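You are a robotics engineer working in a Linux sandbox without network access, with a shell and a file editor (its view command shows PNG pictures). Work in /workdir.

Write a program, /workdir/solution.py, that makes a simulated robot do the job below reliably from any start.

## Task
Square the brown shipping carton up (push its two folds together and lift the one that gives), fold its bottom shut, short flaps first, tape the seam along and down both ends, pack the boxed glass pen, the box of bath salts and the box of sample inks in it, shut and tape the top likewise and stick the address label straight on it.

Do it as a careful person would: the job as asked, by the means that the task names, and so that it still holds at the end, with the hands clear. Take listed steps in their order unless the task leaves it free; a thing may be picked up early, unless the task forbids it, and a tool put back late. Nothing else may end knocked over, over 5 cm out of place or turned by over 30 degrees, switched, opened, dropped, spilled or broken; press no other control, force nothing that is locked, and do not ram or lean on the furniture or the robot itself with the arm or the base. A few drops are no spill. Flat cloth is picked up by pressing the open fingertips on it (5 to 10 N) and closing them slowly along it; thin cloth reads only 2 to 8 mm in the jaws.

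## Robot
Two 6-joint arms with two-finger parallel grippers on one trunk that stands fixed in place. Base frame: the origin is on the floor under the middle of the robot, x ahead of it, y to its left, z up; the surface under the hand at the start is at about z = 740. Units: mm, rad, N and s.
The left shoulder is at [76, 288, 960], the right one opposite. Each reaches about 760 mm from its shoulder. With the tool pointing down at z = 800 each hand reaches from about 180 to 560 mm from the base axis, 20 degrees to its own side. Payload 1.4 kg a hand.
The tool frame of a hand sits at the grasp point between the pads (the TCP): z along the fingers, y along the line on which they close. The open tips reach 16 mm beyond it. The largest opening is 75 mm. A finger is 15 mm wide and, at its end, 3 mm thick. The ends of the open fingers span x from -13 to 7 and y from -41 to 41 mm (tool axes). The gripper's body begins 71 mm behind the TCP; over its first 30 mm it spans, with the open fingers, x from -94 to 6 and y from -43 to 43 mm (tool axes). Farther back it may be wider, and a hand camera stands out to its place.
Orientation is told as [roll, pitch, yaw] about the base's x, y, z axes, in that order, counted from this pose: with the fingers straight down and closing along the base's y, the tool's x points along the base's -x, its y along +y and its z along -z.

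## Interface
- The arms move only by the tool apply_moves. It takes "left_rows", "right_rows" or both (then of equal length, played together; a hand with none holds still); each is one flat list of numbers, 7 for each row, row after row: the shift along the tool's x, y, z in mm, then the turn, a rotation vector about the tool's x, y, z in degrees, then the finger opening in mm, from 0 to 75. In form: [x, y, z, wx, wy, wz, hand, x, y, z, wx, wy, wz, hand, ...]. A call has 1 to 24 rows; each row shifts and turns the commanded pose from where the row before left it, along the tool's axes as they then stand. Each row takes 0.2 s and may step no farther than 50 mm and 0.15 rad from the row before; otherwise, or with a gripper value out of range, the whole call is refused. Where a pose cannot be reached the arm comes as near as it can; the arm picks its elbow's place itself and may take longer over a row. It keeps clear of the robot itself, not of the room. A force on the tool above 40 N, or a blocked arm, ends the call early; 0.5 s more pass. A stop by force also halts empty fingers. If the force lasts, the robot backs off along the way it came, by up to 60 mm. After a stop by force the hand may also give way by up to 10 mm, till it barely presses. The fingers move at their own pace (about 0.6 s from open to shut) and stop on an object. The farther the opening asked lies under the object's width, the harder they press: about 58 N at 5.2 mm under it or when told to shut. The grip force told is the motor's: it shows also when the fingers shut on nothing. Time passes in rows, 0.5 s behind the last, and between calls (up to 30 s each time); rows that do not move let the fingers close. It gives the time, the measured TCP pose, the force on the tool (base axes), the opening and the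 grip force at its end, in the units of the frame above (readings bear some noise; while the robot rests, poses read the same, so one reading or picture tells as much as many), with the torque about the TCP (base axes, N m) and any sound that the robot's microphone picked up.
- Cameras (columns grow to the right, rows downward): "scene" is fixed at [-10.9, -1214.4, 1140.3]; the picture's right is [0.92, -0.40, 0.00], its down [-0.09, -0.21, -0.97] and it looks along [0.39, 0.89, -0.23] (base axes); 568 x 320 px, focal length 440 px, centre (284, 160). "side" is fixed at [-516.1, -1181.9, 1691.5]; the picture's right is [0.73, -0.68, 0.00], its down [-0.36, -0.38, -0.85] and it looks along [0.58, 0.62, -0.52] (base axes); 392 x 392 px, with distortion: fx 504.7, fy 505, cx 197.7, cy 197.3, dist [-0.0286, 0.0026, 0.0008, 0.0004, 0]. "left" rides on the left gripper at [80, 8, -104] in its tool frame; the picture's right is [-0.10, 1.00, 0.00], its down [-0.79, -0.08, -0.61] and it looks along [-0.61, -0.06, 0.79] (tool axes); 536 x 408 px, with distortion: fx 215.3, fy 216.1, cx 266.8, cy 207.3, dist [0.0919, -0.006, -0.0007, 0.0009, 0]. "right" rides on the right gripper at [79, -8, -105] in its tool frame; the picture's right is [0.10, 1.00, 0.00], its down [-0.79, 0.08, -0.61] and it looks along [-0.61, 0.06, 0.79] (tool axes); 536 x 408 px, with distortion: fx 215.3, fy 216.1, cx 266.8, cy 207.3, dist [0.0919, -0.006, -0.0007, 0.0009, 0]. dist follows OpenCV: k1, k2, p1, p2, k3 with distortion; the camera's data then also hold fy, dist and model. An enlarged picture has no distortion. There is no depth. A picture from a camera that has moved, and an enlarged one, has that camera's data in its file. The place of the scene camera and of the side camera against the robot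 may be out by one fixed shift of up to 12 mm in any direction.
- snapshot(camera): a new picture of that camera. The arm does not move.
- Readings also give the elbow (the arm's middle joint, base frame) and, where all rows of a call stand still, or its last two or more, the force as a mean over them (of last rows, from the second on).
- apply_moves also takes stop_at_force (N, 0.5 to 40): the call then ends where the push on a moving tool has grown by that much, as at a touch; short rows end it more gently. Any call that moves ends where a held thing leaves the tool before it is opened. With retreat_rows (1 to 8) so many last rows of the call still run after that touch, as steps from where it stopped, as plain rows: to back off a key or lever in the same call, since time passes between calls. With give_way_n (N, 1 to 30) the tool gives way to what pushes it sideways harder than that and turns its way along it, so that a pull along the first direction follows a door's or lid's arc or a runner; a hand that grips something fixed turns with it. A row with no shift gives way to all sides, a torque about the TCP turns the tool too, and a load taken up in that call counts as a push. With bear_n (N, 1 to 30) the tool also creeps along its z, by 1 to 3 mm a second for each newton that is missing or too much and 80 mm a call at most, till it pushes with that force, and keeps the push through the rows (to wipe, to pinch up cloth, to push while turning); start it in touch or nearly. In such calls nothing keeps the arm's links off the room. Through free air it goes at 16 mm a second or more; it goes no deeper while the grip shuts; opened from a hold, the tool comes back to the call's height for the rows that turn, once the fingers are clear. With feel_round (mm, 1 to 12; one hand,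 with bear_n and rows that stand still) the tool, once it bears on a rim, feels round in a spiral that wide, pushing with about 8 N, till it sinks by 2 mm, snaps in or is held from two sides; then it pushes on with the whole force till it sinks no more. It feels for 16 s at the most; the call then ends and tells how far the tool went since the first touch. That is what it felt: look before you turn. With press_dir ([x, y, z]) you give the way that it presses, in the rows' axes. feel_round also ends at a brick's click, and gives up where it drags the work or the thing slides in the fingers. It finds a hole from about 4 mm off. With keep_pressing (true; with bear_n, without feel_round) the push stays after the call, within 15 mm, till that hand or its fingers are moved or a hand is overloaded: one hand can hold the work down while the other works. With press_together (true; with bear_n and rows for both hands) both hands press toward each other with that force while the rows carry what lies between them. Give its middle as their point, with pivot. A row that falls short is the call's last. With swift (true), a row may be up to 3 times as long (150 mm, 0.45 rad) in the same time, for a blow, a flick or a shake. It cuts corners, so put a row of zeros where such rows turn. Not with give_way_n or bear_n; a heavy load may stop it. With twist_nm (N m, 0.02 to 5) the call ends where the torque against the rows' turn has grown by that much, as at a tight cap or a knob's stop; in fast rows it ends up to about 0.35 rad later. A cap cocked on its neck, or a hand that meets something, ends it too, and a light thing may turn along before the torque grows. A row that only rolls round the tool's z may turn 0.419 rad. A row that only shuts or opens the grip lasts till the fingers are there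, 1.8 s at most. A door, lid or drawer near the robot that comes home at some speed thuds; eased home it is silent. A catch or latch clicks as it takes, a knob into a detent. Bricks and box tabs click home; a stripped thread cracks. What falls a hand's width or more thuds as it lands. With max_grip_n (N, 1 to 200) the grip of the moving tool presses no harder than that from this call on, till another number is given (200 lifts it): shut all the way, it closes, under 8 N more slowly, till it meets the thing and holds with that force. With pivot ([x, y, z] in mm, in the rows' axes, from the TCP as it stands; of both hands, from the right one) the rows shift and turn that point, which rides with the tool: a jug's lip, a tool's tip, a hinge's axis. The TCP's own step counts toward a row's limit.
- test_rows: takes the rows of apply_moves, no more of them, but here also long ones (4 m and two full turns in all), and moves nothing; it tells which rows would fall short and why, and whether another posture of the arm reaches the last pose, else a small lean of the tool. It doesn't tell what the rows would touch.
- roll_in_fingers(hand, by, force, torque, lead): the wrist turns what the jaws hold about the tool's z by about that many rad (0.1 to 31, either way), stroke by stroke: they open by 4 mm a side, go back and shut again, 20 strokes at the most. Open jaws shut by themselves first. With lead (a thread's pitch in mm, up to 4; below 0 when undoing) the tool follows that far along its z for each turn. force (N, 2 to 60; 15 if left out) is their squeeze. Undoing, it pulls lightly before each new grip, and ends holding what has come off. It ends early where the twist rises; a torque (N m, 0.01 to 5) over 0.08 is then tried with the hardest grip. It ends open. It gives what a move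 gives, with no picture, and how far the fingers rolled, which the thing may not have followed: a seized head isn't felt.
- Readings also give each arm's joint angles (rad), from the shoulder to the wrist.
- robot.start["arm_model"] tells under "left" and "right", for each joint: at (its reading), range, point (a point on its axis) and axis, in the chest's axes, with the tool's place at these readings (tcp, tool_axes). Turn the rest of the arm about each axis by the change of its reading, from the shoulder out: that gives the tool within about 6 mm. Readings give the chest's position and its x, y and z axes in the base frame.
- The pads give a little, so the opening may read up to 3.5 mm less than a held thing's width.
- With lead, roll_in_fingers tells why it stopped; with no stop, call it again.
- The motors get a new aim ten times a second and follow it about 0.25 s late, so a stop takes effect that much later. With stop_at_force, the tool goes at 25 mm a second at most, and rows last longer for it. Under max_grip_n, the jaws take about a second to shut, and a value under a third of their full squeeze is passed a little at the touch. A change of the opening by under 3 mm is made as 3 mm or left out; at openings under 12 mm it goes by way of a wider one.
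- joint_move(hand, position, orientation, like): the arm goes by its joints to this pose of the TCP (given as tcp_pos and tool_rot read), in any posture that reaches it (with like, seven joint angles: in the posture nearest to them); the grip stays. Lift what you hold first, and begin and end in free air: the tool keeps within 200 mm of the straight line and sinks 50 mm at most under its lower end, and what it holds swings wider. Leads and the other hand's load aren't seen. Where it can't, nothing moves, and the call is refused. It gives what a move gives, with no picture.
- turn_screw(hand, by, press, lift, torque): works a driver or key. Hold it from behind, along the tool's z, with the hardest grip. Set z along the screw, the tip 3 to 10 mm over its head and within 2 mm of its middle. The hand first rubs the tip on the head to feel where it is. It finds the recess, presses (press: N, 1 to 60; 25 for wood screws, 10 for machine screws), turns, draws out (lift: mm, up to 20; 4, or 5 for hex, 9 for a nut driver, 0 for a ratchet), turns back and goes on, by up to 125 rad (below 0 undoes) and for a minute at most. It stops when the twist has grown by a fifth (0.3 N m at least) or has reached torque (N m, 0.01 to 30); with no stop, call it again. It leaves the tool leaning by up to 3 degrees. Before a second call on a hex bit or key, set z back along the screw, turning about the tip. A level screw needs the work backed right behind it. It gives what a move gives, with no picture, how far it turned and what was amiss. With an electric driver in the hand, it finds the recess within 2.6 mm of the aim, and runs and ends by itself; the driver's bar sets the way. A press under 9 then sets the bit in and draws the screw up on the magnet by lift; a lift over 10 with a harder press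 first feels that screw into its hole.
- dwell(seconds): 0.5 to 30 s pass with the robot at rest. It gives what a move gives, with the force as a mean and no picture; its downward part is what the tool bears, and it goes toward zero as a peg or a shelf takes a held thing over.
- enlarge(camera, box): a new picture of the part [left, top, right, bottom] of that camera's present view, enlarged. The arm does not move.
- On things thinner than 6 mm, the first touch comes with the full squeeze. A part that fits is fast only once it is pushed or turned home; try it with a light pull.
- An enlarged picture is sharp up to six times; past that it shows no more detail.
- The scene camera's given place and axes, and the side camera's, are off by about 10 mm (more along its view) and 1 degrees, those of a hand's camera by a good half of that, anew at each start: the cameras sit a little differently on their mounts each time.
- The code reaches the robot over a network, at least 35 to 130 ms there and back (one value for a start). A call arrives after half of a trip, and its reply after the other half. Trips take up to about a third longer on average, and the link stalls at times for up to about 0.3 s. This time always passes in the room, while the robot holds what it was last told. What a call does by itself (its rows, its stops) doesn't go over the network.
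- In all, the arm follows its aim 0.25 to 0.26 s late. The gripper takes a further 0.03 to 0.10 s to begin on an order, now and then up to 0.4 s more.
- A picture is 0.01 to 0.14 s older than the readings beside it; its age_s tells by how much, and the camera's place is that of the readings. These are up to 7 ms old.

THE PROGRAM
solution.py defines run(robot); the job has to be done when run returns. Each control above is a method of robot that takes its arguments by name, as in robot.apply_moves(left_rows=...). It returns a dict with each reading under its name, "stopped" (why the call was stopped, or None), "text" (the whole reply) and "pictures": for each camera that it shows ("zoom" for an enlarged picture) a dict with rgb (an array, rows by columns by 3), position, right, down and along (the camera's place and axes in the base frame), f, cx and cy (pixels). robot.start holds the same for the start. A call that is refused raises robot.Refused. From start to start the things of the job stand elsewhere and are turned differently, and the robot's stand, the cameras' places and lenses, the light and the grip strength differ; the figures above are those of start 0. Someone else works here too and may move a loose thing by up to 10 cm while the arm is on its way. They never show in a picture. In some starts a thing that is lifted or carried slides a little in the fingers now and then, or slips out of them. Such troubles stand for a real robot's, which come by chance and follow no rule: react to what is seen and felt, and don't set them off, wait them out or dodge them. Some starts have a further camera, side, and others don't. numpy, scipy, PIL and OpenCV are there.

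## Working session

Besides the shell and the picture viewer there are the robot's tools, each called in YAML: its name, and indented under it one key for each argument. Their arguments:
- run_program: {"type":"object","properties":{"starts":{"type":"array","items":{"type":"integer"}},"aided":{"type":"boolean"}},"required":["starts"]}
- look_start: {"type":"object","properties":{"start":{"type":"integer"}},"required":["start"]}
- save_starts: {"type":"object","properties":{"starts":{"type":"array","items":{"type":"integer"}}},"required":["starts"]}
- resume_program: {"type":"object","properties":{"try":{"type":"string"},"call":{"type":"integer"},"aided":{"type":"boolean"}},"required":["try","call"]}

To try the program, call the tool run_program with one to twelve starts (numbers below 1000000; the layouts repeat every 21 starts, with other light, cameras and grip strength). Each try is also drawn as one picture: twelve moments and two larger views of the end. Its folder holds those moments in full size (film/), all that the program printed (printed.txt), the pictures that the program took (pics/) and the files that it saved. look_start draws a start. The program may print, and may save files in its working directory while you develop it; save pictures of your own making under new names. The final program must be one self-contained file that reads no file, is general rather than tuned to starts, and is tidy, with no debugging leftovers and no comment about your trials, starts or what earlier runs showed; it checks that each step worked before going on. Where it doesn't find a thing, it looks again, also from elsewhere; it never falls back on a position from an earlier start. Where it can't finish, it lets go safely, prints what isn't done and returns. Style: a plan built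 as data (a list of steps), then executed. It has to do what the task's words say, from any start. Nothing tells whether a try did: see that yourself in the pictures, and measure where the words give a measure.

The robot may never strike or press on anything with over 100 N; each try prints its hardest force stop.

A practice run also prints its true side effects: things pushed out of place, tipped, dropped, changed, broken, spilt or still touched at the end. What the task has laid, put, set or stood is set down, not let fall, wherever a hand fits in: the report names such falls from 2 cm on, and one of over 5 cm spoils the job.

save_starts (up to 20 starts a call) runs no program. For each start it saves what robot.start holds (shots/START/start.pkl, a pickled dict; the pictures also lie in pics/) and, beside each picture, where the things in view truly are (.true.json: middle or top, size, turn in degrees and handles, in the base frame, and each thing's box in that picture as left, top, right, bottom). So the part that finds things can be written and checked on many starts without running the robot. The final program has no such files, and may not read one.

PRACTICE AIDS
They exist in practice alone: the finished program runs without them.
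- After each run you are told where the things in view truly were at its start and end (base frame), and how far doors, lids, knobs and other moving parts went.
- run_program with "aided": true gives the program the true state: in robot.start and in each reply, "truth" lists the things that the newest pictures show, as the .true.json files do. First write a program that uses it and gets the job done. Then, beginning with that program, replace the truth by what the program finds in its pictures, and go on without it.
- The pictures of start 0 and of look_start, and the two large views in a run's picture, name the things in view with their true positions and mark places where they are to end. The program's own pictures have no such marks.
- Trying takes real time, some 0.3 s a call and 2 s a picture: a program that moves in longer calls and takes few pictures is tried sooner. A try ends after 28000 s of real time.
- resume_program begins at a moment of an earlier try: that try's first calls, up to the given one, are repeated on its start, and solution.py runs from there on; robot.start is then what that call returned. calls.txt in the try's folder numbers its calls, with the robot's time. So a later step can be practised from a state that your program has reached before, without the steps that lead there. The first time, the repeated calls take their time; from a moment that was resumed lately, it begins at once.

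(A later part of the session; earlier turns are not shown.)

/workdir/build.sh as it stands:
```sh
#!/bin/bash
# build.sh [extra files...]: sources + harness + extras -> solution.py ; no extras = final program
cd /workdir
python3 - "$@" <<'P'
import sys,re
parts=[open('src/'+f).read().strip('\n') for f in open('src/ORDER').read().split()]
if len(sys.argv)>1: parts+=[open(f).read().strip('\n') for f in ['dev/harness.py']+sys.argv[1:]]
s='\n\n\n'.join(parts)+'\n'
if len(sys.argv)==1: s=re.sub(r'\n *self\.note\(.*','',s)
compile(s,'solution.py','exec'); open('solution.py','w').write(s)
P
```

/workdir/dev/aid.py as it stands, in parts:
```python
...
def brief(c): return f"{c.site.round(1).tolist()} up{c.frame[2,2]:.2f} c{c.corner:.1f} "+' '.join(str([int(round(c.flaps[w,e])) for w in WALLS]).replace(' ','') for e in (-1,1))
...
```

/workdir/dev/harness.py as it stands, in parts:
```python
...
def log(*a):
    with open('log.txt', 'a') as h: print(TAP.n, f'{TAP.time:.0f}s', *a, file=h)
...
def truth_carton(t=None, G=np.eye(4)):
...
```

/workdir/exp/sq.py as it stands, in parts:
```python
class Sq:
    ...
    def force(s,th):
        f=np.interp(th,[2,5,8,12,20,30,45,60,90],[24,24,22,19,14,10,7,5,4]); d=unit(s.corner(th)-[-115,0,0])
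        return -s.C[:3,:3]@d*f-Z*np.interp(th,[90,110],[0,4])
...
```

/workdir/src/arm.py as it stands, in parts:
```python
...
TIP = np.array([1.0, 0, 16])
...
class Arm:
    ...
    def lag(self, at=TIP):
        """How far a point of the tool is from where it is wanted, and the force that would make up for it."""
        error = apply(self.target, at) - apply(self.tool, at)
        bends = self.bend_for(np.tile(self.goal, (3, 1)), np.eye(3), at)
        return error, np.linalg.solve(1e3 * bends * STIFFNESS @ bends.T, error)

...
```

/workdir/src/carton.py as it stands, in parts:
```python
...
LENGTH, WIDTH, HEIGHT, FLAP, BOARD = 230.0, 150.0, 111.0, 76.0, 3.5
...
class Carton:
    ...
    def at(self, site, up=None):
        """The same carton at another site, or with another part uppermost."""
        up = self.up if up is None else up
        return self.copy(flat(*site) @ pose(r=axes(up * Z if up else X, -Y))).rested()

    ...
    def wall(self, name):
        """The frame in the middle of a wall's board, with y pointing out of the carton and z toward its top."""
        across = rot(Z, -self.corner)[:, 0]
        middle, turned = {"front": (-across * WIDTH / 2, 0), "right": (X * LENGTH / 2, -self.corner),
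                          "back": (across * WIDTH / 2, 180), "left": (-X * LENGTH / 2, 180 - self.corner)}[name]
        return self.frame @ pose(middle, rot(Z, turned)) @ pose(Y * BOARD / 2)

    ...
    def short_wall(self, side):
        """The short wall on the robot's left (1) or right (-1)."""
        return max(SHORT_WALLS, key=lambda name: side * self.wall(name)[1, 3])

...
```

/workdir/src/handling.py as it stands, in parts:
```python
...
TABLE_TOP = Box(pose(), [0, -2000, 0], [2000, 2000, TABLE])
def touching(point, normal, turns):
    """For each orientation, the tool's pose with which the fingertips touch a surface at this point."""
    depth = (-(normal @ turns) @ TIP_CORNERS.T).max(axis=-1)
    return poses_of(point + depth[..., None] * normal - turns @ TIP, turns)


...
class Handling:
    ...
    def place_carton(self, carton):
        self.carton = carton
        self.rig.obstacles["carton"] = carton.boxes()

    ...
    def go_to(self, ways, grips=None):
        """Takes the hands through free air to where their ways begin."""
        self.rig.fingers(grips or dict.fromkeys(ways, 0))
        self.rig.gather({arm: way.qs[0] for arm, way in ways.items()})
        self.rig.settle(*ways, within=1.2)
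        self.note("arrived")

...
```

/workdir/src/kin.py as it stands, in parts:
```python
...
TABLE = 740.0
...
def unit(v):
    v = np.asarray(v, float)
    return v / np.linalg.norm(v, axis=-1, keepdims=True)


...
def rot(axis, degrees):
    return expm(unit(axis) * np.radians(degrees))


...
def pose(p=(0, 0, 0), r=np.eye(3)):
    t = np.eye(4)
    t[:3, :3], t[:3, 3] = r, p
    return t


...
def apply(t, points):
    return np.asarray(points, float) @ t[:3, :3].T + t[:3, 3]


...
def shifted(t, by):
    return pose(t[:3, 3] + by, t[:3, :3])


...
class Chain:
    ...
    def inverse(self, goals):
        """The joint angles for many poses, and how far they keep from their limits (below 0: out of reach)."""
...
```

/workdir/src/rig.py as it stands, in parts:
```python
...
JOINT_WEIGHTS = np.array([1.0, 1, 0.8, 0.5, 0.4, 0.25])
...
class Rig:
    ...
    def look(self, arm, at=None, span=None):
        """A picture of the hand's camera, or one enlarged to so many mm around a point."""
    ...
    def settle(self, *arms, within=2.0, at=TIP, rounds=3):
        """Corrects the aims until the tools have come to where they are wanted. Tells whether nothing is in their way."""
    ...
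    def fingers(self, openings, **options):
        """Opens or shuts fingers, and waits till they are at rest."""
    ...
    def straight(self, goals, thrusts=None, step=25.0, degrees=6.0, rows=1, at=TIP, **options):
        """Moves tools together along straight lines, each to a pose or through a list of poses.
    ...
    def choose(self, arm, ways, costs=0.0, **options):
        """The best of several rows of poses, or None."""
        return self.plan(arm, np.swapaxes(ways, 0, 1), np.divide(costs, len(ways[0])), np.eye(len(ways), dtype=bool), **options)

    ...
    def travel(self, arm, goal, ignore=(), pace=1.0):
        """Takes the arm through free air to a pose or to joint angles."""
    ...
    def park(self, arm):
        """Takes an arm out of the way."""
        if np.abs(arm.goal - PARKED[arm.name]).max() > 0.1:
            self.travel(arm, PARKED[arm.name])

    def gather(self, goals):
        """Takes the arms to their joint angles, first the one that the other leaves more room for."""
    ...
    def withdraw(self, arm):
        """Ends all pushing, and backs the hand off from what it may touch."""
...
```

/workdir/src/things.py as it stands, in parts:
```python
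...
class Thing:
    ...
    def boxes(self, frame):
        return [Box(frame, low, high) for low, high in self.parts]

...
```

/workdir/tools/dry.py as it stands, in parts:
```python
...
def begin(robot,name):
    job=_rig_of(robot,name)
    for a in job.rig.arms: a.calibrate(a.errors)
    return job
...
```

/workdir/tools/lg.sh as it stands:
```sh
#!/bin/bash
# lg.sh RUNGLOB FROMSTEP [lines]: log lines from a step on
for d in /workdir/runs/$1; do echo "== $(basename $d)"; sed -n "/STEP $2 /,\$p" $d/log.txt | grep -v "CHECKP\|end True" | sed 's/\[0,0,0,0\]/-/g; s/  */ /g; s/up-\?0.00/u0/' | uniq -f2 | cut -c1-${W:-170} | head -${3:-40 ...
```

```bash
cd /workdir && cat src/arm.py && cat dev/harness.py
```

```text
# ----------------------------------------------------------------------------------------------------------------------
# The arms
# ----------------------------------------------------------------------------------------------------------------------

HANDS = ("left", "right")
JOINTS = [0, 1, 3, 4, 5, 6]
STIFFNESS = np.array([80.0, 80, 80, 10, 10, 10])                  # N m per rad
FRICTION = np.radians([0.18, 0.65, 0.4, 0.25, 0.45, 0.35])        # how far a moving joint trails its aim
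PLAY = np.radians([0.11, 0.045, 0.05, 0.04, 0.03, 0.07])          # how far a link trails its motor
SAG = np.radians([0, 0.045, 0, 0.3, 0.3, 0.3])                    # rad per N m
LINK_MASSES = np.array([1.4, 1.0, 0.45, 0.4, 0.9])
DRIFT = np.array([[4.3, 0, -0.75], [0, -2.0, 0], [0, 0.45, 0]])   # mm by which the tool shifts per degree of the wrist's offsets
ERROR_SPREAD = np.r_[0.5, 0.5, 0.5, 3, 3, 3, 3, 3, 4, 0.3, 0.3, 0.7, 0.7, 0.7, 0.3, 0.3, 0.3]   # joints, base, camera mount
FINGER = np.array([[-37.7, 0, -30], [-25.4, 0, -10], [-12.3, 0, 8], [-4, 0, 16], [6.2, 0.9, 16], [6.6, 2.7, 8],
                   [6, 6.7, -12], [6.6, 11, -24], [6.6, 16.1, -36], [5.9, 22, -48]])
FINGER_BASES = (np.array([[6.1, 22.6, -56], [6, 24.2, -70], [-25, 24.4, -70]]),
                np.array([[7.9, 22.8, -56], [6.4, 24, -62], [-25, 24, -62]]))
FINGER_BALLS = np.array([[3, 1.5, 12, 4], [-3, 1.5, 12, 4], [1, 2.5, 3, 5], [-10, 2.5, 3, 5], [0, 4, -10, 6],
                         [-18, 4, -10, 6], [-2, 7, -26, 8], [-26, 6, -26, 8], [-6, 11, -42, 12], [-36, 10, -44, 12],
                         [-6, 12, -60, 12], [-32, 12, -60, 12], [-58, 12, -60, 12], [-82, 12, -62, 12]])
PALM_BALLS = np.array([[x, y, -86, 18] for x in (-78, -44, -10) for y in (-27, 0, 27)]
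                      + [[-44, 0, -120, 36], [5, 0, -123, 9], [28, 0, -119, 9], [52, 0, -115, 9], [84, 0, -110, 22]])
TIP = np.array([1.0, 0, 16])
TIP_CORNERS = np.vstack([FINGER[2:6], FINGER[4:6] * [1, -1, 1]]) - TIP


def read_pose(reply, name):
    return pose(reply[name + "_tcp_pos"], Rotation.from_euler("xyz", reply[name + "_tool_rot"]).as_matrix() @ DOWN)


class Arm:
    """One arm. Its angles are those of its links; the motors read them with the errors found by calibration."""

    def __init__(self, name, start):
        self.name, self.side = name, 1 if name == "left" else -1
        model, chest = start["arm_model"][name], pose(start["chest position"], np.array(start["chest axes"]).T)
        tool = np.array(model["tool_axes"])
        low, high = np.array(model["range"])[JOINTS].T
        self.motors = Chain(np.array(model["at"])[JOINTS], apply(chest, np.array(model["point"])[JOINTS]),
                            np.array([chest[:3, :3] @ unit(model["axis"][j]) for j in JOINTS]),
                            chest @ pose(model["tcp"], axes(tool[2], tool[0])), low, high)
        self.mount = pose([79.2, 7.7 * self.side, -104.5], axes([-0.61, -0.06 * self.side, 0.79], [-0.1 * self.side, 1, 0]))
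        self.lens, self.grey = Picture(start["pictures"][name]), np.array([128.0, 126, 116])
        self.grip, self.mounted = 75.0, False
        self.unload()
        self.way = np.zeros(6)
        self.errors = np.zeros(len(ERROR_SPREAD))
        self.read(start)
        self.calibrate(self.errors)
        self.resume()

    def read(self, reply):
        self.reading = read_pose(reply, self.name)
        self.angles = np.array(reply[self.name + "_joint angles"])[JOINTS]
        self.force = np.array(reply[self.name + "_contact_force"])
        self.width = reply[self.name + "_grip_width"]

    def unload(self):
        """The hand holds nothing. A load has balls that fill it, a weight and a middle, in the tool's frame."""
        self.held, self.weight, self.middle = np.zeros((0, 4)), 0.0, np.zeros(3)

    def has_lost_load(self):
        return self.weight > 0 and self.width < 10

    @contextmanager
    def supposing(self, **state):
        """For planning, lets the arm be in another state for a while."""
        before = {name: getattr(self, name) for name in state}
        vars(self).update(state)
        try:
            yield
        finally:
            vars(self).update(before)

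    def resume(self):
        """Takes the place where the arm stands as its aim."""
        self.sent, self.goal, self.way = self.reading, self.q, np.zeros(6)
        self.relax()

    def relax(self):
        """Drops the pushes and the corrections that its aim holds."""
        self.lead, self.push, self.thrust = np.zeros(6), np.zeros(6), np.zeros(3)

    def base(self, errors):
        foot = pose(self.motors.points[0])
        return foot @ twist(np.r_[errors[6:11], 0]) @ inv(foot)

    def calibrate(self, errors):
        if hasattr(self, "goal"):
            self.goal = self.links(self.goal - self.offset(self.goal, self.errors), errors)
        self.errors, m, base = errors, self.motors, self.base(errors)
        offset, margin = np.radians(errors[:6]), np.array([0.1, 0.1, 0.08, 0.05, 0.05, 0.06])
        self.chain = Chain(m.q0, apply(base, m.points), m.spins @ base[:3, :3].T, base @ m.tool,
                           np.maximum(m.low + np.maximum(offset, 0) + margin, [-9, -9, 0.5, -9, -9, -9]), m.high + np.minimum(offset, 0) - margin)
        self.camera = self.mount @ twist(errors[11:])
        p = self.chain.points
        crook = p[2] + 60 * unit(unit(p[2] - p[1]) + np.cross(unit(p[3] - p[2]), self.chain.spins[2]))
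        links = [(1, p[1] + s * (p[2] - p[1]), 42) for s in (0, 0.25, 0.5, 0.75, 1)]
        links += [(2, crook + s * (p[3] - crook), 38) for s in np.linspace(0, 1, 6)]
        wrist = p[5] + self.chain.spins[5] * np.dot(p[4] - p[5], self.chain.spins[5])
        links += [(3, p[3], 42), (3, (p[3] + p[4]) / 2, 38), (3, wrist + 58 * unit(p[4] - wrist), 40), (4, wrist, 42)]
        self.link_of = np.array([j for j, _, _ in links])
        self.link_balls = np.array([[*centre, radius] for _, centre, radius in links])

    def drift(self, errors):
        return errors[3:6] @ DRIFT * [1, self.side, 1]

    def offset(self, q, errors):
        """How far links at these angles stand from what their motors read."""
        jacobian = self.motors.jacobians(q)[1][0] * np.c_[[1, 1, 1, 1300, 1300, 1300]]
        return np.radians(errors[:6]) + np.linalg.solve(jacobian @ jacobian.T + 2500 * np.eye(6), np.r_[self.drift(errors), 0, 0, 0]) @ jacobian

    def links(self, bent, errors):
        q = bent + self.offset(bent, errors)
        for _ in range(2):
            q = 0.25 * q + 0.75 * (bent + self.offset(q, errors))
        return q

    def sag(self, q):
        """How far gravity bends each joint beyond its motor."""
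        m = self.motors
        links = m.motions(q)[0]
        p = (links[:, :3, :3] @ m.points[..., None])[..., 0] + links[:, :3, 3]
        spins = (links[:, :3, :3] @ m.spins[..., None])[..., 0]
        middles = np.vstack([(p[1:4] + p[2:5]) / 2, p[5], apply(links[5] @ m.tool, [[-30, 0, -90], self.middle])])
        masses = np.triu(np.ones((6, 6)), -1) * np.r_[LINK_MASSES, self.weight / 9.81]
        moment = masses @ middles - masses.sum(axis=1, keepdims=True) * p
        return SAG * 9.81e-3 * (moment[:, 0] * spins[:, 1] - moment[:, 1] * spins[:, 0])

    @property
    def bent(self):
        """The links' angles, but for the calibrated offsets."""
        return self.angles + self.sag(self.angles) - PLAY * self.way

    @property
    def q(self):
        return self.links(self.bent, self.errors)

    @property
    def tool(self):
        return self.chain.forward(self.q)

    @property
    def target(self):
        return self.chain.forward(self.goal)

    def aim(self, q):
        """The pose to command so that the links come to these angles."""
        motor = q - self.offset(q, self.errors)
        motor = motor - self.sag(motor) + (FRICTION + PLAY) * self.way + self.lead + self.push
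        motor = motor + self.bend_for(q, self.weight * Z, self.middle)
        return self.motors.forward(np.clip(motor, self.motors.low + 0.01, self.motors.high - 0.01))

    def bend_for(self, q, force, at=TIP):
        """How far the joints' aims must lie ahead for a point of the tool to push with this force."""
        tools, jacobians = self.chain.jacobians(q)
        forces = np.broadcast_to(force, (len(tools), 3))
        wrenches = np.hstack([forces, np.cross(tools[:, :3, :3] @ at, forces)])
        return (wrenches[:, None] @ jacobians).reshape(np.shape(q)) * 1e-3 / STIFFNESS

    def lag(self, at=TIP):
        """How far a point of the tool is from where it is wanted, and the force that would make up for it."""
        error = apply(self.target, at) - apply(self.tool, at)
        bends = self.bend_for(np.tile(self.goal, (3, 1)), np.eye(3), at)
        return error, np.linalg.solve(1e3 * bends * STIFFNESS @ bends.T, error)

    def hand_balls(self, grip=None):
        """The balls that fill the hand, those of the fingertips last."""
        finger = FINGER_BALLS[::-1] + [0, (self.grip if grip is None else grip) / 2, 0, 0]
        return np.vstack([PALM_BALLS, np.stack([finger, finger * [1, -1, 1, 1]], axis=1).reshape(-1, 4)])

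    def balls(self, qs, grip=None):
        """Centres and radii of the balls that fill the arm, the hand and what it holds, for rows of angles."""
        links = self.chain.motions(qs)
        hand = moved(self.chain.tool, np.vstack([self.held, self.hand_balls(grip)]))
        frames = links[:, self.link_of]
        arm = (frames[..., :3, :3] @ self.link_balls[:, :3, None])[..., 0] + frames[..., :3, 3]
        tool = hand[:, :3] @ links[:, 5, :3, :3].transpose(0, 2, 1) + links[:, 5, None, :3, 3]
        return np.concatenate([arm, tool], axis=1), np.r_[self.link_balls[:, 3], hand[:, 3]]

    def commanded_balls(self, qs, grip=None):
        """The balls as the robot's own guard against collisions takes them: by the motors' aims, wider, without the load."""
        if self.weight:
            qs = qs + self.bend_for(qs, self.weight * Z, self.middle)
        centres, radii = self.balls(qs - np.radians(self.errors[:6]), grip)
        links = len(self.link_balls)
        own = np.r_[:links, links + len(self.held):len(radii)]
        return centres[:, own] - self.errors[6:9] - self.drift(self.errors), radii[own] + np.where(own < links, 11, 2)

    def finger_outline(self, opening):
        """The outline of both fingers as the hand's camera sees it, in the tool's frame, dark on its right."""
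        outlines = []
        for base, side in zip(FINGER_BASES, (self.side, -self.side)):
            points = (np.vstack([FINGER, base]) + [0, opening / 2, 0]) * [1, side, 1]
            outlines.append(points if side > 0 else points[::-1])
        return outlines

    def find_mount(self, picture):
        """Finds where the camera sits on the hand from the outline of the open fingers."""
        outline = apply(inv(self.mount), np.vstack([chain_of(o) for o in self.finger_outline(self.width)]))
        darkness, picture.hidden[:] = -picture.rgb.mean(axis=2) / 70, False
        index, part = along(outline, 6)
        way = outline[index, 1] - outline[index, 0]
        points = outline[index, 0] + part[:, None] * way
        normal = (picture.project(points + 0.01 * way) - picture.project(points))[:, ::-1] * [-1, 1]
        normal *= 3 / np.linalg.norm(normal, axis=1, keepdims=True)
        shifts = np.mgrid[-14:14.1:1, -14:14.1:1, -21:21.1:1.5].reshape(3, -1).T
        pixels = picture.project((points - shifts[:, None]).reshape(-1, 3)).reshape(len(shifts), -1, 2)
        soft = cv2.GaussianBlur(darkness, (0, 0), 1)
        contrast = np.clip(sample(soft, pixels + normal) - sample(soft, pixels - normal), -0.5, 0.5).mean(axis=1)
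        x = np.r_[shifts[contrast.argmax()], 0, 0, 0]
        for search, scale in ((4, 0.8), (3, 0.5), (2, 0.3)):
            edges = Edges(picture, darkness, apply(inv(twist(x)), outline), search, 0.05, spacing=3)
            x, _ = solve(lambda x: edges.residuals(apply(inv(twist(x)), outline)), x, [6, 6, 8, 0.35, 0.35, 0.35], scale=scale)
        if edges.support(apply(inv(twist(x)), outline)).sum() > 0.65 * edges.expected.sum():
            self.mount, self.mounted = self.mount @ twist(x), True
            self.calibrate(self.errors)
        return self.mounted

    def own_mask(self, picture):
        """The pixels of the hand's camera that show the hand itself."""
        mask = np.zeros((picture.height, picture.width), np.uint8)
        corners = np.array([[x, y, z] for x in (8, -94) for y in (-46, 46) for z in (-60, -104)])
        for points in self.finger_outline(self.width) + [corners]:
            pixels = picture.project(apply(inv(self.camera), points))
            cv2.fillConvexPoly(mask, cv2.convexHull(pixels.round().astype(np.int32)), 1)
        return cv2.dilate(mask, np.ones((9, 9), np.uint8)) > 0

    def aimed(self, eyes, at, rolls, above):
        """The tool's poses that put its camera at these eyes, with a point so many degrees above the picture's middle."""
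        sights = unit(at - eyes)
        rights = unit(np.cross(unit((at - self.chain.points[0]) * [1, 1, 0]) + 0.6 * Z, sights))
        turns = np.stack([rights, np.cross(sights, rights), sights], axis=-1) @ spun(Z, np.radians(rolls)) @ spun(X, -np.radians(above))
        return poses_of(eyes, turns) @ inv(self.camera)

    def follow(self, poses):
        """Joint angles along a row of poses, or None where the arm cannot follow it."""
        qs, slack = self.chain.inverse(poses)
        return qs if slack.min() > -0.03 and np.abs(np.diff(np.vstack([self.goal, qs]), axis=0)).max() < 0.7 else None
# ---- development harness (never part of the final program) ----
import pickle, os, sys, time, traceback, io
np.set_printoptions(suppress=True, linewidth=220, precision=1)
class _P(pickle.Pickler):
    def persistent_id(self, o):
        if isinstance(o, type) and globals().get(o.__name__) is o and o.__module__ == __name__: return ('cls', o.__name__)
        if isinstance(o, Tap): return ('tap', '')
    def reducer_override(self, o):
        c = type(o)
        if globals().get(c.__name__) is c and c.__module__ == __name__ and not isinstance(o, BaseException):
            d = dict(o.__dict__)
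            if c is Picture:
                d = {k: v for k, v in d.items() if k not in ('colour','tint','warmth','likes','brightness')}; d['rgb'] = cv2.imencode('.png', d['rgb'].astype(np.uint8))[1]
            return object.__new__, (c,), d
        return NotImplemented
class _U(pickle.Unpickler):
    def persistent_load(self, p): return globals()[p[1]] if p[0] == 'cls' else globals().get('TAP')
def _fix(self, d):
    self.__dict__.update(d); self.rgb = (self.rgb if self.rgb.ndim == 3 else cv2.imdecode(self.rgb, 1)).astype(np.float32); self.likes = {}
Picture.__setstate__ = _fix
def dump(o, f):
    with open(f, 'wb') as h: _P(h).dump(o)
def load(f):
    with open(f, 'rb') as h: return _U(h).load()
SHORT = lambda n: n.replace('brown shipping carton', 'c').replace(' flap', '').replace('box of ', '').replace('boxed glass ', '').replace(' ', '_')
class Tap:
    def __init__(s, robot):
        s.time = 0; s.robot = robot; s.start = robot.start; s.Refused = robot.Refused; s.n = 0; s.truth = {}; s.log = []; s.see(robot.start); s.verbose = True; s.heard_ = []; s.heard = []
    def see(s, r):
        for t in r.get('truth') or []: s.truth[SHORT(t['name'])] = dict(t, n=s.n)
    def __getattr__(s, name):
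        def f(**kw):
            r = getattr(s.robot, name)(**kw); s.n += 1; s.see(r)
            extra = [l for l in r['text'].split('\n') if l and not l.startswith(('time', 'left_', 'right_', 'chest', 'left joints', 'right joints', 'taken', 'stops so far', 'stopped in')) and 'of its own' not in l]
            s.heard = getattr(s,'heard_',[]); s.heard_ = s.heard = s.heard + [e for e in extra if 'heard' in e]
            s.time = r.get('time', getattr(s, 'time', 0))
            if (extra and not globals().get('DRY')) or r['stopped']: log('  >>', r['stopped'] or '', [e[:200] for e in extra])
            return r
        return f
def log(*a):
    with open('log.txt', 'a') as h: print(TAP.n, f'{TAP.time:.0f}s', *a, file=h)
def hinges():
    t = TAP.truth; g = lambda k: ('%4.0f' % t[k]['now'] + ('' if t[k]['n'] == TAP.n else '?')) if k in t else '   -'
    c = t.get('c', {})
    return 'walls' + g('c_right_wall') + g('c_back_wall') + g('c_left_wall') + ' bot(l,r,f,b)' + ''.join(g(f'c_{k}_bottom') for k in ('left', 'right', 'front', 'back')) + ' top' + ''.join(g(f'c_{k}_top') for k in ('left', 'right', 'front', 'back')) + f" c{c.get('centre')} yaw {c.get('yaw')} tilt {c.get('tilt')}" + ('' if c.get('n') == TAP.n else '?')
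def show(*arms, tag=''):
    for a in arms:
        print(TAP.n, tag, a.name[0], 'tip', apply(a.tool, TIP), 'err', apply(a.tool, TIP) - apply(a.target, TIP), 'dq', np.degrees(a.q - a.goal), 'F', a.force, 'w', a.width)
def scene(name, cam='scene', at=None, span=500):
    p = Picture(TAP.start['pictures'][cam]) if cam in TAP.start.get('pictures', {}) else TAP.cams[cam]
    if at is None: d = TAP.snapshot(camera=cam)['pictures'][cam]
    else:
        c = apply(inv(p.read), at); u, v = p.project(c)[0]; hh = min(p.focal[0] * span / 2 / c[2], p.height / 2); hw = min(hh * p.width / p.height, p.width / 2)
        u = np.clip(u, hw, p.width - hw); v = np.clip(v, hh, p.height - hh)
        d = TAP.enlarge(camera=cam, box=[int(u - hw), int(v - hh), int(u + hw), int(v + hh)])['pictures']['zoom']
    cv2.imwrite(f'v{TAP.n:04d}_{name}.png', d['rgb'][..., ::-1])
def checkpoint(job, name):
    dump(dict(job=job, n=TAP.n, truth=TAP.truth, cams=TAP.cams), f'ck_{TAP.n:04d}_{name}.pkl'); log('CHECKPOINT', name)
def begin(robot, resume=None):
    global TAP
    TAP = Tap(robot)
    if resume:
        import glob
        d = load(sorted(glob.glob('/workdir/runs/' + resume))[-1]); TAP.n = d['n']; TAP.truth = d['truth']; TAP.cams = d['cams']; TAP.see(robot.start)
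        d['job'].rig.heard=''
        return d['job']
    TAP.cams = {c: Picture(p) for c, p in robot.start['pictures'].items()}
def draw(im, pic, segs, col, scale=1):
    for a, b in segs:
        P = np.linspace(a, b, 10); P = P[P[:, 2] > 10]
        if len(P) > 1: cv2.polylines(im, [(((pic.project(P) + .5) * scale - .5) * 16).round().astype(np.int32)], False, col, 1, cv2.LINE_AA, 4)
def sheet(tiles, cols, out='/tmp/m.png'):
    h = max(t.shape[0] for t in tiles); w = max(t.shape[1] for t in tiles)
    M = np.zeros((h * ((len(tiles) + cols - 1) // cols), w * cols, 3), np.uint8)
    for k, t in enumerate(tiles): M[k // cols * h:k // cols * h + t.shape[0], k % cols * w:k % cols * w + t.shape[1]] = t
    cv2.imwrite(out, M[..., ::-1])
def truth_carton(t=None, G=np.eye(4)):
    t = t or TAP.truth; parts = {k: v for k, v in t.items() if k.startswith('c_') and 'now' in v}
    newest = max(v.get('n', 0) for v in parts.values()); fresh = {k: v for k, v in parts.items() if v.get('n', 0) == newest}
    ws = [(v.get('n', 0), v['now'] if 'back' not in k else 180 - v['now']) for k, v in parts.items() if k.endswith('wall')]
    c = Carton(np.eye(4), max(ws)[1] if ws else 2.0)
    for (w, e) in c.flaps:
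        k = f"c_{w}_{'top' if e > 0 else 'bottom'}"
        if k in parts: c.flaps[w, e] = parts[k]['now']
    P = c.panels(); A, B = [], []
    for k, v in fresh.items():
        _, w, kind = k.split('_')
        if kind == 'wall': A.append(P[w].frame[:3, 3]); B.append(v['centre'])
        else:
            e = 1 if kind == 'top' else -1
            A += [P[w, e].frame[:3, 3], c.flap(w, e)[:3, 3]]; B += [v['centre'], v['pivot']]
    A, B = np.array(A), np.array(B, float); r = Rotation.align_vectors(B - B.mean(0), A - A.mean(0))[0].as_matrix()
    c.frame = pose(B.mean(0) - r @ A.mean(0), r); c.misfit = np.abs(apply(c.frame, A) - B).max(); c.frame = G @ c.frame
    return c
def describe(c):
    f = c.frame
    return f"at {f[:3,3]} x {f[:3,0].round(2).tolist()} z {f[:3,2].round(2).tolist()} corner {c.corner:.1f} bot(f,r,b,l) {np.array([c.flaps[w,-1] for w in WALLS])} top {np.array([c.flaps[w,1] for w in WALLS])}"
WHY=[False]; _plan=Rig.plan
def _plan_why(self,arm,layers,costs=0.0,links=None,touched=None,others=None,room=5.0,**scene):
    w=_plan(self,arm,layers,costs,links,touched,others,room,**scene)
    if w is None and WHY[0]:
        layers=np.asarray(layers); cs=np.broadcast_to(costs,layers.shape[:2]); out=[]
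        for k,l in enumerate(layers):
            qs,sl=arm.chain.inverse(l); ok=(sl>0)&np.isfinite(cs[k])
            if not ok.any(): out.append(f'{k}:reach({np.degrees(sl[np.isfinite(cs[k])].max()):.0f})'); continue
            kw=dict(other=None if others is None else others[k],touched=touched[k] if touched else (),**scene); f=self.clearance(arm,qs[ok],**kw)
            if f.max()<room:
                q=qs[ok][f.argmax()]; names=[n for n in list(self.obstacles)+['table','arm'] if self.clearance(arm,q,**{**kw,'ignore':(*kw.get('ignore',()),n)})[0]>f.max()+1e-6]
                if self.clearance(arm,q,**{**kw,'touched':()})[0]>f.max()+1e-6: names.append('touched')
                out.append(f'{k}:{f.max():.0f}{names or "body"}')
        (print if WHY[0]=='print' else log)('  no plan',arm.name,len(layers),'layers:',' '.join(out) or 'no chain')
    return w
Rig.plan=_plan_why

_call0=Rig.call; TRACE=[]
def _call_traced(self,name,**k):
    t0=time.time(); r=_call0(self,name,**k)
    if 'TAP' in globals() and not globals().get('DRY'):
        fr=[f.name for f in traceback.extract_stack()[:-1] if f.filename.endswith('solution.py') and f.name not in('play','run','call')]
        with open('trace.txt','a') as h:
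            print(TAP.n,f"{r.get('time',0):.0f}s +{time.time()-t0:.1f}",'>'.join(fr[-3:]),*[f"| {a.name[0]} {apply(a.tool,TIP).round().astype(int)} e{apply(a.tool,TIP)-apply(a.target,TIP)} {gap(a.tool,a.target)[1]:.1f}d L{np.degrees(np.abs(a.lead).max()):.1f} F{a.force.round().astype(int)} w{a.width:.0f}" for a in self.arms if a.name+'_rows' in k or k.get('camera')==a.name],r['stopped'] or '',file=h)
    return r
Rig.call=_call_traced
_look0=Rig.look; LOOKS=[]
def _look_saved(self,arm,*a,**k):
    p=_look0(self,arm,*a,**k)
    if 'TAP' in globals() and not globals().get('DRY'):
        fr=[f.name for f in traceback.extract_stack()[:-1] if f.filename.endswith('solution.py') and f.name not in('run','watch','<listcomp>')]
        p.n=TAP.n; p.tag='>'.join(fr[-3:]); p.truth={k:v for k,v in TAP.truth.items() if v['n']==TAP.n}; os.makedirs('looks',exist_ok=True); a,p.arm=p.arm,p.arm.name; dump(p,f'looks/{TAP.n:04d}.pkl'); p.arm=a; LOOKS.append(TAP.n)
    return p
Rig.look=_look_saved
```

```bash
cd /workdir && tools/lg.sh '062_start3' 9 30; sed -n '168,192p' runs/062_start3/trace.txt | cut -c1-260; ls runs/062_start3 runs/062_start3/film
```

```text
== 062_start3
167 351s STEP 9 stand the carton bottom up
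174 368s . arrived l[-1. -0.6 -0.8] r[0.2 0.2 0.2] | [415.7, -203.3, -4.5] u0 c92.6 - -
178 372s . clamped l[-2. -3.1 4. ] r[1.4 1.2 3.2] | [416.2, -202.0, -4.1] u0 c92.0 - -
180 382s . carried l[ -3.1 -11.9 5.9] r[ 2.4 12.5 43.1] | [425.7, -183.1, 2.3] u0 c89.4 - -
186 397s seen [428.9, -204.7, 3.1] u0 c71.4 [-4,1,1,2] [0,3,3,1] cpu4
186 397s true [431.8, -205.6, 3.8] u0 c70.7 - [1,0,0,0] 
186 397s PRINT stand the carton bottom up: the hands cannot turn the carton over
201 436s end False cpu23
201 436s PRINT stopped after step 9
168 354s +1.3 tumble>go_to>fingers | l [ 330 -126  988] e[-0.5 -2.2  1.7] 0.2d L0.0 F[ 1 -3  0] w75 | r [ 332 -314  993] e[-2.   1.5  1.2] 0.4d L0.0 F[3 0 2] w0 
169 359s +2.7 go_to>gather>travel | r [ 403 -342  831] e[ 0.1  1.2 12. ] 6.6d L0.0 F[1 0 1] w0 
170 360s +0.5 go_to>gather>travel | r [ 401 -342  819] e[-1.7  1.1 -0. ] 0.4d L0.0 F[-2  2  3] w0 
171 366s +2.8 go_to>gather>travel | l [426 -59 816] e[-2.1  0.6 -1.7] 0.8d L0.0 F[1 0 4] w75 
172 367s +0.6 tumble>go_to>settle | l [427 -59 817] e[-1.  -0.1 -0.7] 0.2d L0.5 F[-4  2  2] w75 | r [ 404 -344  820] e[ 1.2 -0.9  0.5] 0.3d L0.5 F[-2  4  2] w0 
173 368s +0.5 tumble>go_to>settle | l [429 -60 818] e[ 1.5 -0.6  0.8] 0.5d L0.5 F[-3  0  1] w75 | r [ 403 -343  820] e[0.2 0.2 0.2] 0.4d L0.4 F[ 1 -1  1] w0 
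174 368s +0.5 tumble>go_to>settle | l [427 -60 817] e[-1.  -0.6 -0.8] 0.3d L0.4 F[ 1 -1  0] w75 
175 0s +0.5 _note>_look_saved>look | l [427 -60 817] e[-1.  -0.6 -0.8] 0.3d L0.4 F[ 1 -1  0] w75 
176 0s +0.5 _note>_look_saved>look | r [ 403 -343  820] e[0.2 0.2 0.2] 0.4d L0.4 F[0 0 2] w0 
177 370s +1.2 turn_over>tumble>straight | l [427 -81 821] e[1.2 1.7 2.3] 0.7d L0.4 F[-1  4  3] w75 | r [ 406 -322  818] e[ 1.1 -2.9 -0.2] 0.4d L0.4 F[ 1 -5 -2] w0 
178 372s +1.8 turn_over>tumble>straight | l [424 -84 822] e[-2.  -3.1  4. ] 1.3d L0.4 F[1 6 2] w75 | r [ 406 -320  822] e[1.4 1.2 3.2] 0.6d L0.4 F[-1 -4  0] w0 
179 377s +6.6 turn_over>tumble>straight | l [415 -79 913] e[ -8.6 -28.1  41.6] 48.3d L0.4 F[-1  0 -3] w75 | r [ 414 -291  909] e[-22.6  -1.8  37.9] 23.3d L0.4 F[ 0 -1 -2] w0 
180 382s +4.6 turn_over>tumble>straight | l [421 -63 877] e[ -3.1 -11.9   5.9] 2.1d L0.4 F[-4  1  2] w75 | r [ 439 -277  915] e[ 2.4 12.5 43.1] 7.8d L0.4 F[-6 -2 15] w0 
181 385s +2.1 turn_over>tumble>straight | l [419 -30 869] e[-2.1 -0.8 -2.7] 0.6d L0.4 F[ 2 -2 -1] w75 | r [ 454 -319  905] e[15.4 -8.2 33.7] 7.8d L0.4 F[-1  1  7] w0 
182 389s +3.9 _>watch>travel | l [ 331 -108 1076] e[-0.  -0.4 -1. ] 0.2d L0.0 F[ 2 -1 -2] w75 
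183 0s +0.6 watch>_look_saved>look | l [ 331 -108 1076] e[-0.  -0.4 -1. ] 0.2d L0.0 F[ 2 -1 -2] w75 
184 395s +3.7 _>watch>travel | r [ 330 -300 1012] e[  6.1 -33.7 -45.3] 40.3d L0.0 F[-1  0 -2] w0 
185 397s +0.9 _>watch>travel | r [ 323 -267 1058] e[-0.6 -0.   0.9] 0.1d L0.0 F[ 0  1 -1] w0 
186 0s +0.6 watch>_look_saved>look | r [ 323 -267 1058] e[-0.6 -0.   0.9] 0.1d L0.0 F[ 0  1 -1] w0 
187 405s +3.7 work>work>recover 
188 406s +0.6 work>recover>withdraw | l [ 331 -108 1079] e[-0.3  0.3  0.6] 0.1d L0.0 F[ 0  1 -3] w75 
189 407s +0.6 work>recover>withdraw | r [ 323 -266 1061] e[-0.8  0.6  1.1] 0.1d L0.0 F[-1  0 -2] w0 
190 412s +2.7 work>work>recover 
191 414s +0.6 work>recover>withdraw | l [ 331 -108 1082] e[-0.4 -0.3  2.6] 0.2d L0.0 F[-2  2 -4] w75 
192 415s +0.6 work>recover>withdraw | r [ 323 -266 1063] e[ 0.2 -0.1  1.5] 0.2d L0.0 F[ 0  0 -1] w0 
runs/062_start3:
calls.txt
cases
ck_0049_s3.pkl
ck_0049_s4.pkl
ck_0070_s5.pkl
ck_0090_s6.pkl
ck_0127_s7.pkl
ck_0148_s8.pkl
ck_0167_s9.pkl
film
film.png
log.txt
looks
pics
printed.txt
solution.py
trace.txt

runs/062_start3/film:
00_0s.png
01_19s.png
02_54s.png
03_78s.png
04_98s.png
05_144s.png
06_170s.png
07_213s.png
08_253s.png
09_308s.png
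10_389s.png
11_436s.png
```

```bash
cd /workdir
cat > exp/fric.py <<'E'
RESUME='062_start3/ck_0167*'
def run(robot):
    global JOB
    job=JOB=begin(robot,RESUME); rig=job.rig; a=rig.right
    spot=np.array([400,-440,TABLE]); rig.park(rig.left)
    tests=[(0,x,y) for y in (0,15,27,38) for x in ((-40,-25,-10,0,10,20,30,40) if y in (0,27) else (40,30,20,10,0,-10,-25,-40))]+[(75,x,0) for x in (-30,-20,-10,0,10,20,30)]
    for grip,x,y in tests:
        n=unit([np.tan(np.radians(x)),np.tan(np.radians(y)),1])
        R0=Rotation.align_vectors([-Z],[n])[0].as_matrix()
        turns=np.array([rot(Z,r)@R0 for r in range(0,360,15)])
        P=touching(spot,Z,turns); 
        if a.grip!=grip: rig.fingers({a:grip})
        ways=np.array([[shifted(p,25*Z),p] for p in P]); qs,_=a.chain.inverse(P)
        w=rig.choose(a,ways,np.linalg.norm((qs-a.goal)*JOINT_WEIGHTS,axis=1),touched=[[TABLE_TOP]]*2,ignore=('table',),room=2)
        if w is None: log(grip,x,y,'none'); continue
        try:
            rig.travel(a,w.qs[0]); p=w.poses[1]
            rig.straight({a:[p,p]},{a:[0*Z,-8*Z]},rows=2)
            out=[]
            for d in (22,-22):
                rig.straight({a:shifted(p,d*X)},{a:-8*Z},step=6)
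                e,f=a.lag(); out+=[e[0],f[0],a.force[0],a.force[2]]
            log(grip,x,y,np.array(out),'mu %.2f'%((out[1]-out[5])/16),'read %.2f'%((out[6]-out[2])/(out[3]+out[7])))
            rig.straight({a:shifted(a.tool,0*Z)},rows=1); rig.straight({a:w.poses[0]},rows=2)
        except Trouble as t: log(grip,x,y,t); rig.withdraw(a)
E
./build.sh dev/aid.py exp/fric.py && grep -n "def unit" -A3 src/kin.py && sed -n 165,169p runs/062_start3/calls.txt
```

```text
34:def unit(v):
35-    v = np.asarray(v, float)
36-    return v / np.linalg.norm(v, axis=-1, keepdims=True)
37-
165 349.3 s snapshot
166 350.8 s apply_moves
167 350.9 s snapshot
168 353.5 s apply_moves
169 359.2 s apply_moves
```

resume_program:
  try: "062_start3"
  call: 167
  aided: true

```text
start 3: the program ran to its end; ended at 653 s after 201 calls; force stops 7, the hardest at 50 N; side effects: none; picture: runs/063_start3/film.png
truly, at the start (base frame, mm): boxed glass pen middle [348.0, 189.0, 756.0], turned -84.0 degrees; brown shipping carton inside top [477.0, -71.0, 818.0], turned -98.0 degrees; box of bath salts middle [451.0, 241.0, 760.0], turned 109.0 degrees; box of sample inks middle [539.0, 208.0, 762.0], turned 90.0 degrees; address label middle [657.0, 123.0, 815.0], turned -100.0 degrees; brown shipping carton back bottom flap middle [414.0, -214.0, 751.0], turned to 0.0 degrees (shut 90.0, open 0.0); brown shipping carton front bottom flap middle [433.0, -65.0, 742.0], turned to 0.0 degrees (shut 90.0, open 0.0); brown shipping carton left bottom flap middle [442.0, -26.0, 748.0], turned to 0.0 degrees (shut 90.0, open 0.0); brown shipping carton back wall middle [507.0, -226.0, 751.0], turned to 178.0 degrees (shut 90.0, open 0.0); brown shipping carton left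 wall middle [531.0, -38.0, 748.0], turned to 2.0 degrees (shut 90.0, open 0.0); brown shipping carton back top flap middle [600.0, -238.0, 751.0], turned to 0.0 degrees (shut 90.0, open 0.0); brown shipping carton front top flap middle [619.0, -90.0, 742.0], turned to 0.0 degrees (shut 90.0, open 0.0); brown shipping carton left top flap middle [621.0, -49.0, 748.0], turned to 0.0 degrees (shut 90.0, open 0.0); label feeder middle [682.0, 119.0, 777.0], turned -100.0 degrees
truly, at the end (base frame, mm): brown shipping carton middle [414.0, -207.0, 742.0], turned -95.0 degrees; boxed glass pen middle [355.0, 424.0, 756.0], turned 90.0 degrees; brown shipping carton inside top [365.0, -202.0, 818.0], turned -95.0 degrees; box of bath salts middle [451.0, 241.0, 760.0], turned 109.0 degrees; box of sample inks middle [539.0, 208.0, 762.0], turned 90.0 degrees; address label middle [657.0, 123.0, 815.0], turned -100.0 degrees; brown shipping carton right wall middle [404.0, -319.0, 819.0], turned to 92.6 degrees (shut 90.0, open 0.0); brown shipping carton right bottom flap middle [315.0, -312.0, 819.0], turned to 0.0 degrees (shut 90.0, open 0.0); red tape gun middle [383.0, -617.0, 769.0], turned 34.0 degrees; brown shipping carton right top flap middle [494.0, -327.0, 819.0], turned to 0.1 degrees (shut 90.0, open 0.0); brown shipping carton front bottom flap middle [321.0, -198.0, 742.0], turned to 0.0 degrees (shut 90.0, open 0.0); brown shipping carton back wall middle [415.0, -200.0, 895.0], turned to 87.4 degrees (shut 90.0, open 0.0); brown shipping carton back bottom flap middle [321.0, -191.0, 895.0], turned to 0.0 degrees (shut 90.0, open 0.0); brown shipping carton front top flap middle [508.0, -215.0, 742.0], turned to 0.2 degrees (shut 90.0, open 0.0);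 brown shipping carton back top flap middle [508.0, -208.0, 895.0], turned to 0.0 degrees (shut 90.0, open 0.0); brown shipping carton left wall middle [425.0, -87.0, 819.0], turned to 92.6 degrees (shut 90.0, open 0.0)
truly, parts that move: brown shipping carton back bottom flap turns from 90 (shut) to 0 (open) degrees: 0 at the start, 0 to 0 on the way, 0 at the end; brown shipping carton front bottom flap turns from 90 (shut) to 0 (open) degrees: 0 at the start, 0 to 0.1 on the way, 0 at the end; brown shipping carton left bottom flap turns from 90 (shut) to 0 (open) degrees: 0 at the start, 0 to 0 on the way, 0 at the end; brown shipping carton back wall turns from 90 (shut) to 0 (open) degrees: 178 at the start, 45 to 178 on the way, 87.4 at the end; brown shipping carton left wall turns from 90 (shut) to 0 (open) degrees: 2 at the start, 2 to 135 on the way, 92.6 at the end; brown shipping carton back top flap turns from 90 (shut) to 0 (open) degrees: 0 at the start, 0 to 0 on the way, 0 at the end; brown shipping carton front top flap turns from 90 (shut) to 0 (open) degrees: 0 at the start, 0 to 0.3 on the way, 0.2 at the end; brown shipping carton left top flap turns from 90 (shut) to 0 (open) degrees: 0 at the start, 0 to 0 on the way, 0 at the end
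```

```bash
cd /workdir && cat runs/063_start3/log.txt | cut -c1-170
```

```text
169 355s 0 -40 0 none
173 366s 0 -25 0 [ 25.9   9.6 -10.   15.8 -10.1  -3.6   6.5   3.6] mu 0.83 read 0.85
179 374s 0 -10 0 [ 26.1   6.5  -7.4  13.8 -10.7  -2.4   6.3   2.5] mu 0.56 read 0.84
185 382s 0 0 0 [ 26.3   4.6  -6.5  10.  -13.   -2.2   6.6   3.4] mu 0.42 read 0.98
191 393s 0 10 0 [ 25.5   3.6  -5.   10.  -15.9  -2.1   7.4   4.3] mu 0.36 read 0.87
197 401s 0 20 0 [ 25.7   5.1  -7.4  11.7 -11.9  -2.1   8.6  -0.1] mu 0.45 read 1.38
203 409s 0 30 0 [27.2  9.2 -9.1 18.5 -5.3 -1.2  5.2  2.4] mu 0.65 read 0.68
209 417s 0 40 0 [ 27.1  16.7 -13.7  27.8  -2.3  -0.7   4.1   1. ] mu 1.09 read 0.62
215 426s 0 40 15 [ 27.7  16.9 -16.5  28.9  -1.9   0.2   6.7   0.4] mu 1.04 read 0.79
221 434s 0 30 15 [ 26.9  10.8 -11.   20.7  -5.5  -1.4   4.7   1.3] mu 0.76 read 0.71
227 442s 0 20 15 [26.4  6.5 -7.9 15.7 -8.2 -1.6  4.2  1.7] mu 0.51 read 0.70
233 450s 0 10 15 [ 25.5   4.3  -5.6  12.4 -14.2  -2.1   5.8   1.5] mu 0.40 read 0.82
239 458s 0 0 15 [ 24.6   3.1  -6.7   9.7 -16.6  -1.9   5.8   5.3] mu 0.31 read 0.83
245 466s 0 -10 15 [ 21.4   2.6  -7.3   8.5 -18.2  -2.2   4.4   6.5] mu 0.31 read 0.78
252 480s 0 -25 15 [ 24.9   8.5  -9.3  14.1 -11.3  -3.3   7.7   2.6] mu 0.74 read 1.02
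254 482s 0 -40 15 none
254 482s 0 -40 27 none
258 488s 0 -25 27 [ 22.5   7.1  -9.4  13.8 -14.8  -3.8   4.8   5.5] mu 0.68 read 0.74
264 500s 0 -10 27 [ 21.    2.9  -8.9   8.2 -20.6  -3.2   7.7   7.4] mu 0.38 read 1.06
270 508s 0 0 27 [ 21.1   2.7  -8.6   7.8 -18.9  -2.6   7.3   7.3] mu 0.33 read 1.05
276 519s 0 10 27 [ 26.4  12.8 -11.5  22.1  -3.6  -0.9   5.    1.4] mu 0.86 read 0.70
282 527s 0 20 27 [ 26.9  15.  -12.8  25.   -1.1  -0.2   5.5   0.3] mu 0.95 read 0.72
288 535s 0 30 27 [ 27.4  18.  -16.7  28.5  -2.   -1.2   5.1   0.9] mu 1.20 read 0.74
294 543s 0 40 27 [ 27.6  21.4 -20.1  29.9   1.1   1.3   5.    0.1] mu 1.26 read 0.84
299 549s   >> stopped in row 4 (right hand): the force on the tool passed its limit at 47 N (the readings are from after the stop); the commanded pose is now the measured
299 549s 0 40 38 a move has been stopped short
304 555s   >> stopped in row 4 (right hand): the force on the tool passed its limit at 48 N (the readings are from after the stop); the commanded pose is now the measured
304 555s 0 30 38 a move has been stopped short
309 561s   >> stopped in row 3 (right hand): the force on the tool passed its limit at 50 N (the readings are from after the stop); the commanded pose is now the measured
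309 561s 0 20 38 a move has been stopped short
313 566s   >> stopped in row 3 (right hand): the force on the tool passed its limit at 43 N (the readings are from after the stop); the commanded pose is now the measured
313 566s 0 10 38 a move has been stopped short
318 573s   >> stopped in row 4 (right hand): the force on the tool passed its limit at 44 N (the readings are from after the stop); the commanded pose is now the measured
318 573s 0 0 38 a move has been stopped short
323 579s   >> stopped in row 4 (right hand): the force on the tool passed its limit at 46 N (the readings are from after the stop); the commanded pose is now the measured
323 579s 0 -10 38 a move has been stopped short
325 581s 0 -25 38 none
325 581s 0 -40 38 none
331 597s 75 -30 0 [ 29.3  18.5 -20.1  28.4  -6.1  -3.4   7.    3.5] mu 1.37 read 0.85
338 612s 75 -20 0 [ 26.8   3.8  -9.2  11.5 -15.6  -2.7   8.3  11.8] mu 0.40 read 0.75
344 620s 75 -10 0 [ 23.8   2.9  -7.5  11.4 -15.6  -2.1   8.4   9.6] mu 0.31 read 0.76
350 628s 75 0 0 [ 26.9   3.2  -7.   13.8 -13.5  -1.6   6.4  10.4] mu 0.30 read 0.55
356 637s 75 10 0 [ 27.2   3.9  -7.4  16.1 -11.9  -1.5   5.6   9.2] mu 0.33 read 0.51
362 645s 75 20 0 [ 27.3   4.6 -10.1  18.6 -11.6  -1.5   6.7   8.9] mu 0.38 read 0.61
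366 650s   >> stopped in row 3 (right hand): the force on the tool passed its limit at 40 N (the readings are from after the stop); the commanded pose is now the measured
366 650s 75 30 0 a move has been stopped short
```

```bash
cd /workdir && cat > exp/fric.py <<'E'
RESUME='062_start3/ck_0167*'
def run(robot):
    global JOB
    job=JOB=begin(robot,RESUME); rig=job.rig; hands=job.hands
    tests=[(x,y) for y in (0,15,27,38) for x in ((-35,-20,-8,4,14,24,34) if y in (0,27) else (34,24,14,4,-8,-20,-35))]
    lefts=[-30,-21,-12,-4,4,12,21,30]*5
    for (x,y),lx in zip(tests,lefts):
        c=truth_carton(G=job.G); c=c.at(c.site); hands.place_carton(c); W={}; normals={}
        for a,(u,v,grip) in ((rig.right,(x,y,0)),(rig.left,(lx,0,75))):
            f=c.wall(c.short_wall(a.side))@pose(Y*BOARD/2); N=normals[a]=f[:3,1]
            turns=np.array([rot(N,r)@Rotation.align_vectors([-N],[unit([np.tan(np.radians(u)),s*np.tan(np.radians(v)),1])])[0].as_matrix() for r in range(0,360,15) for s in (1,-1)])
            P=touching(f[:3,3]+15*Z,N,turns); qs,_=a.chain.inverse(P)
            ways=np.array([[shifted(p,14*N),p,shifted(p,-20*Z)] for p in P])
            w=rig.choose(a,ways,np.linalg.norm((qs-a.goal)*JOINT_WEIGHTS,axis=1),touched=[c.boxes()]*3,ignore=('carton','arm'),room=2,grip=grip)
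            if w: W[a]=w
        if len(W)<2: log(x,y,lx,'none',[a.name for a in W]); continue
        try:
            hands.go_to(W,{rig.left:75,rig.right:0}) if rig.left.grip!=75 or TAP.n<170 else (rig.gather({a:w.qs[0] for a,w in W.items()}),rig.settle(*W,rounds=1))
            rig.straight({a:w.poses[[1,1]] for a,w in W.items()},{a:[0*Z,-8*normals[a]] for a in W},rows=3)
            z0={a:apply(a.tool,TIP) for a in W}
            rig.straight({a:w.poses[2] for a,w in W.items()},{a:-8*normals[a] for a in W},step=4)
            log(x,y,'| left',lx,*[f"| {a.name[0]} moved {apply(a.tool,TIP)-z0[a]} lagF {a.lag()[1]} F {a.force}" for a in (rig.right,rig.left)])
            for a in W: a.goal=a.q
            rig.straight({a:[a.tool,shifted(a.tool,14*normals[a])] for a in W},rows=2)
            rig.look(rig.right); log('   ',brief(truth_carton(G=job.G))[:40])
        except Trouble as t: log(x,y,t); [rig.withdraw(a) for a in rig.arms]
E
./build.sh dev/aid.py exp/fric.py
```

```text
(no output)
```

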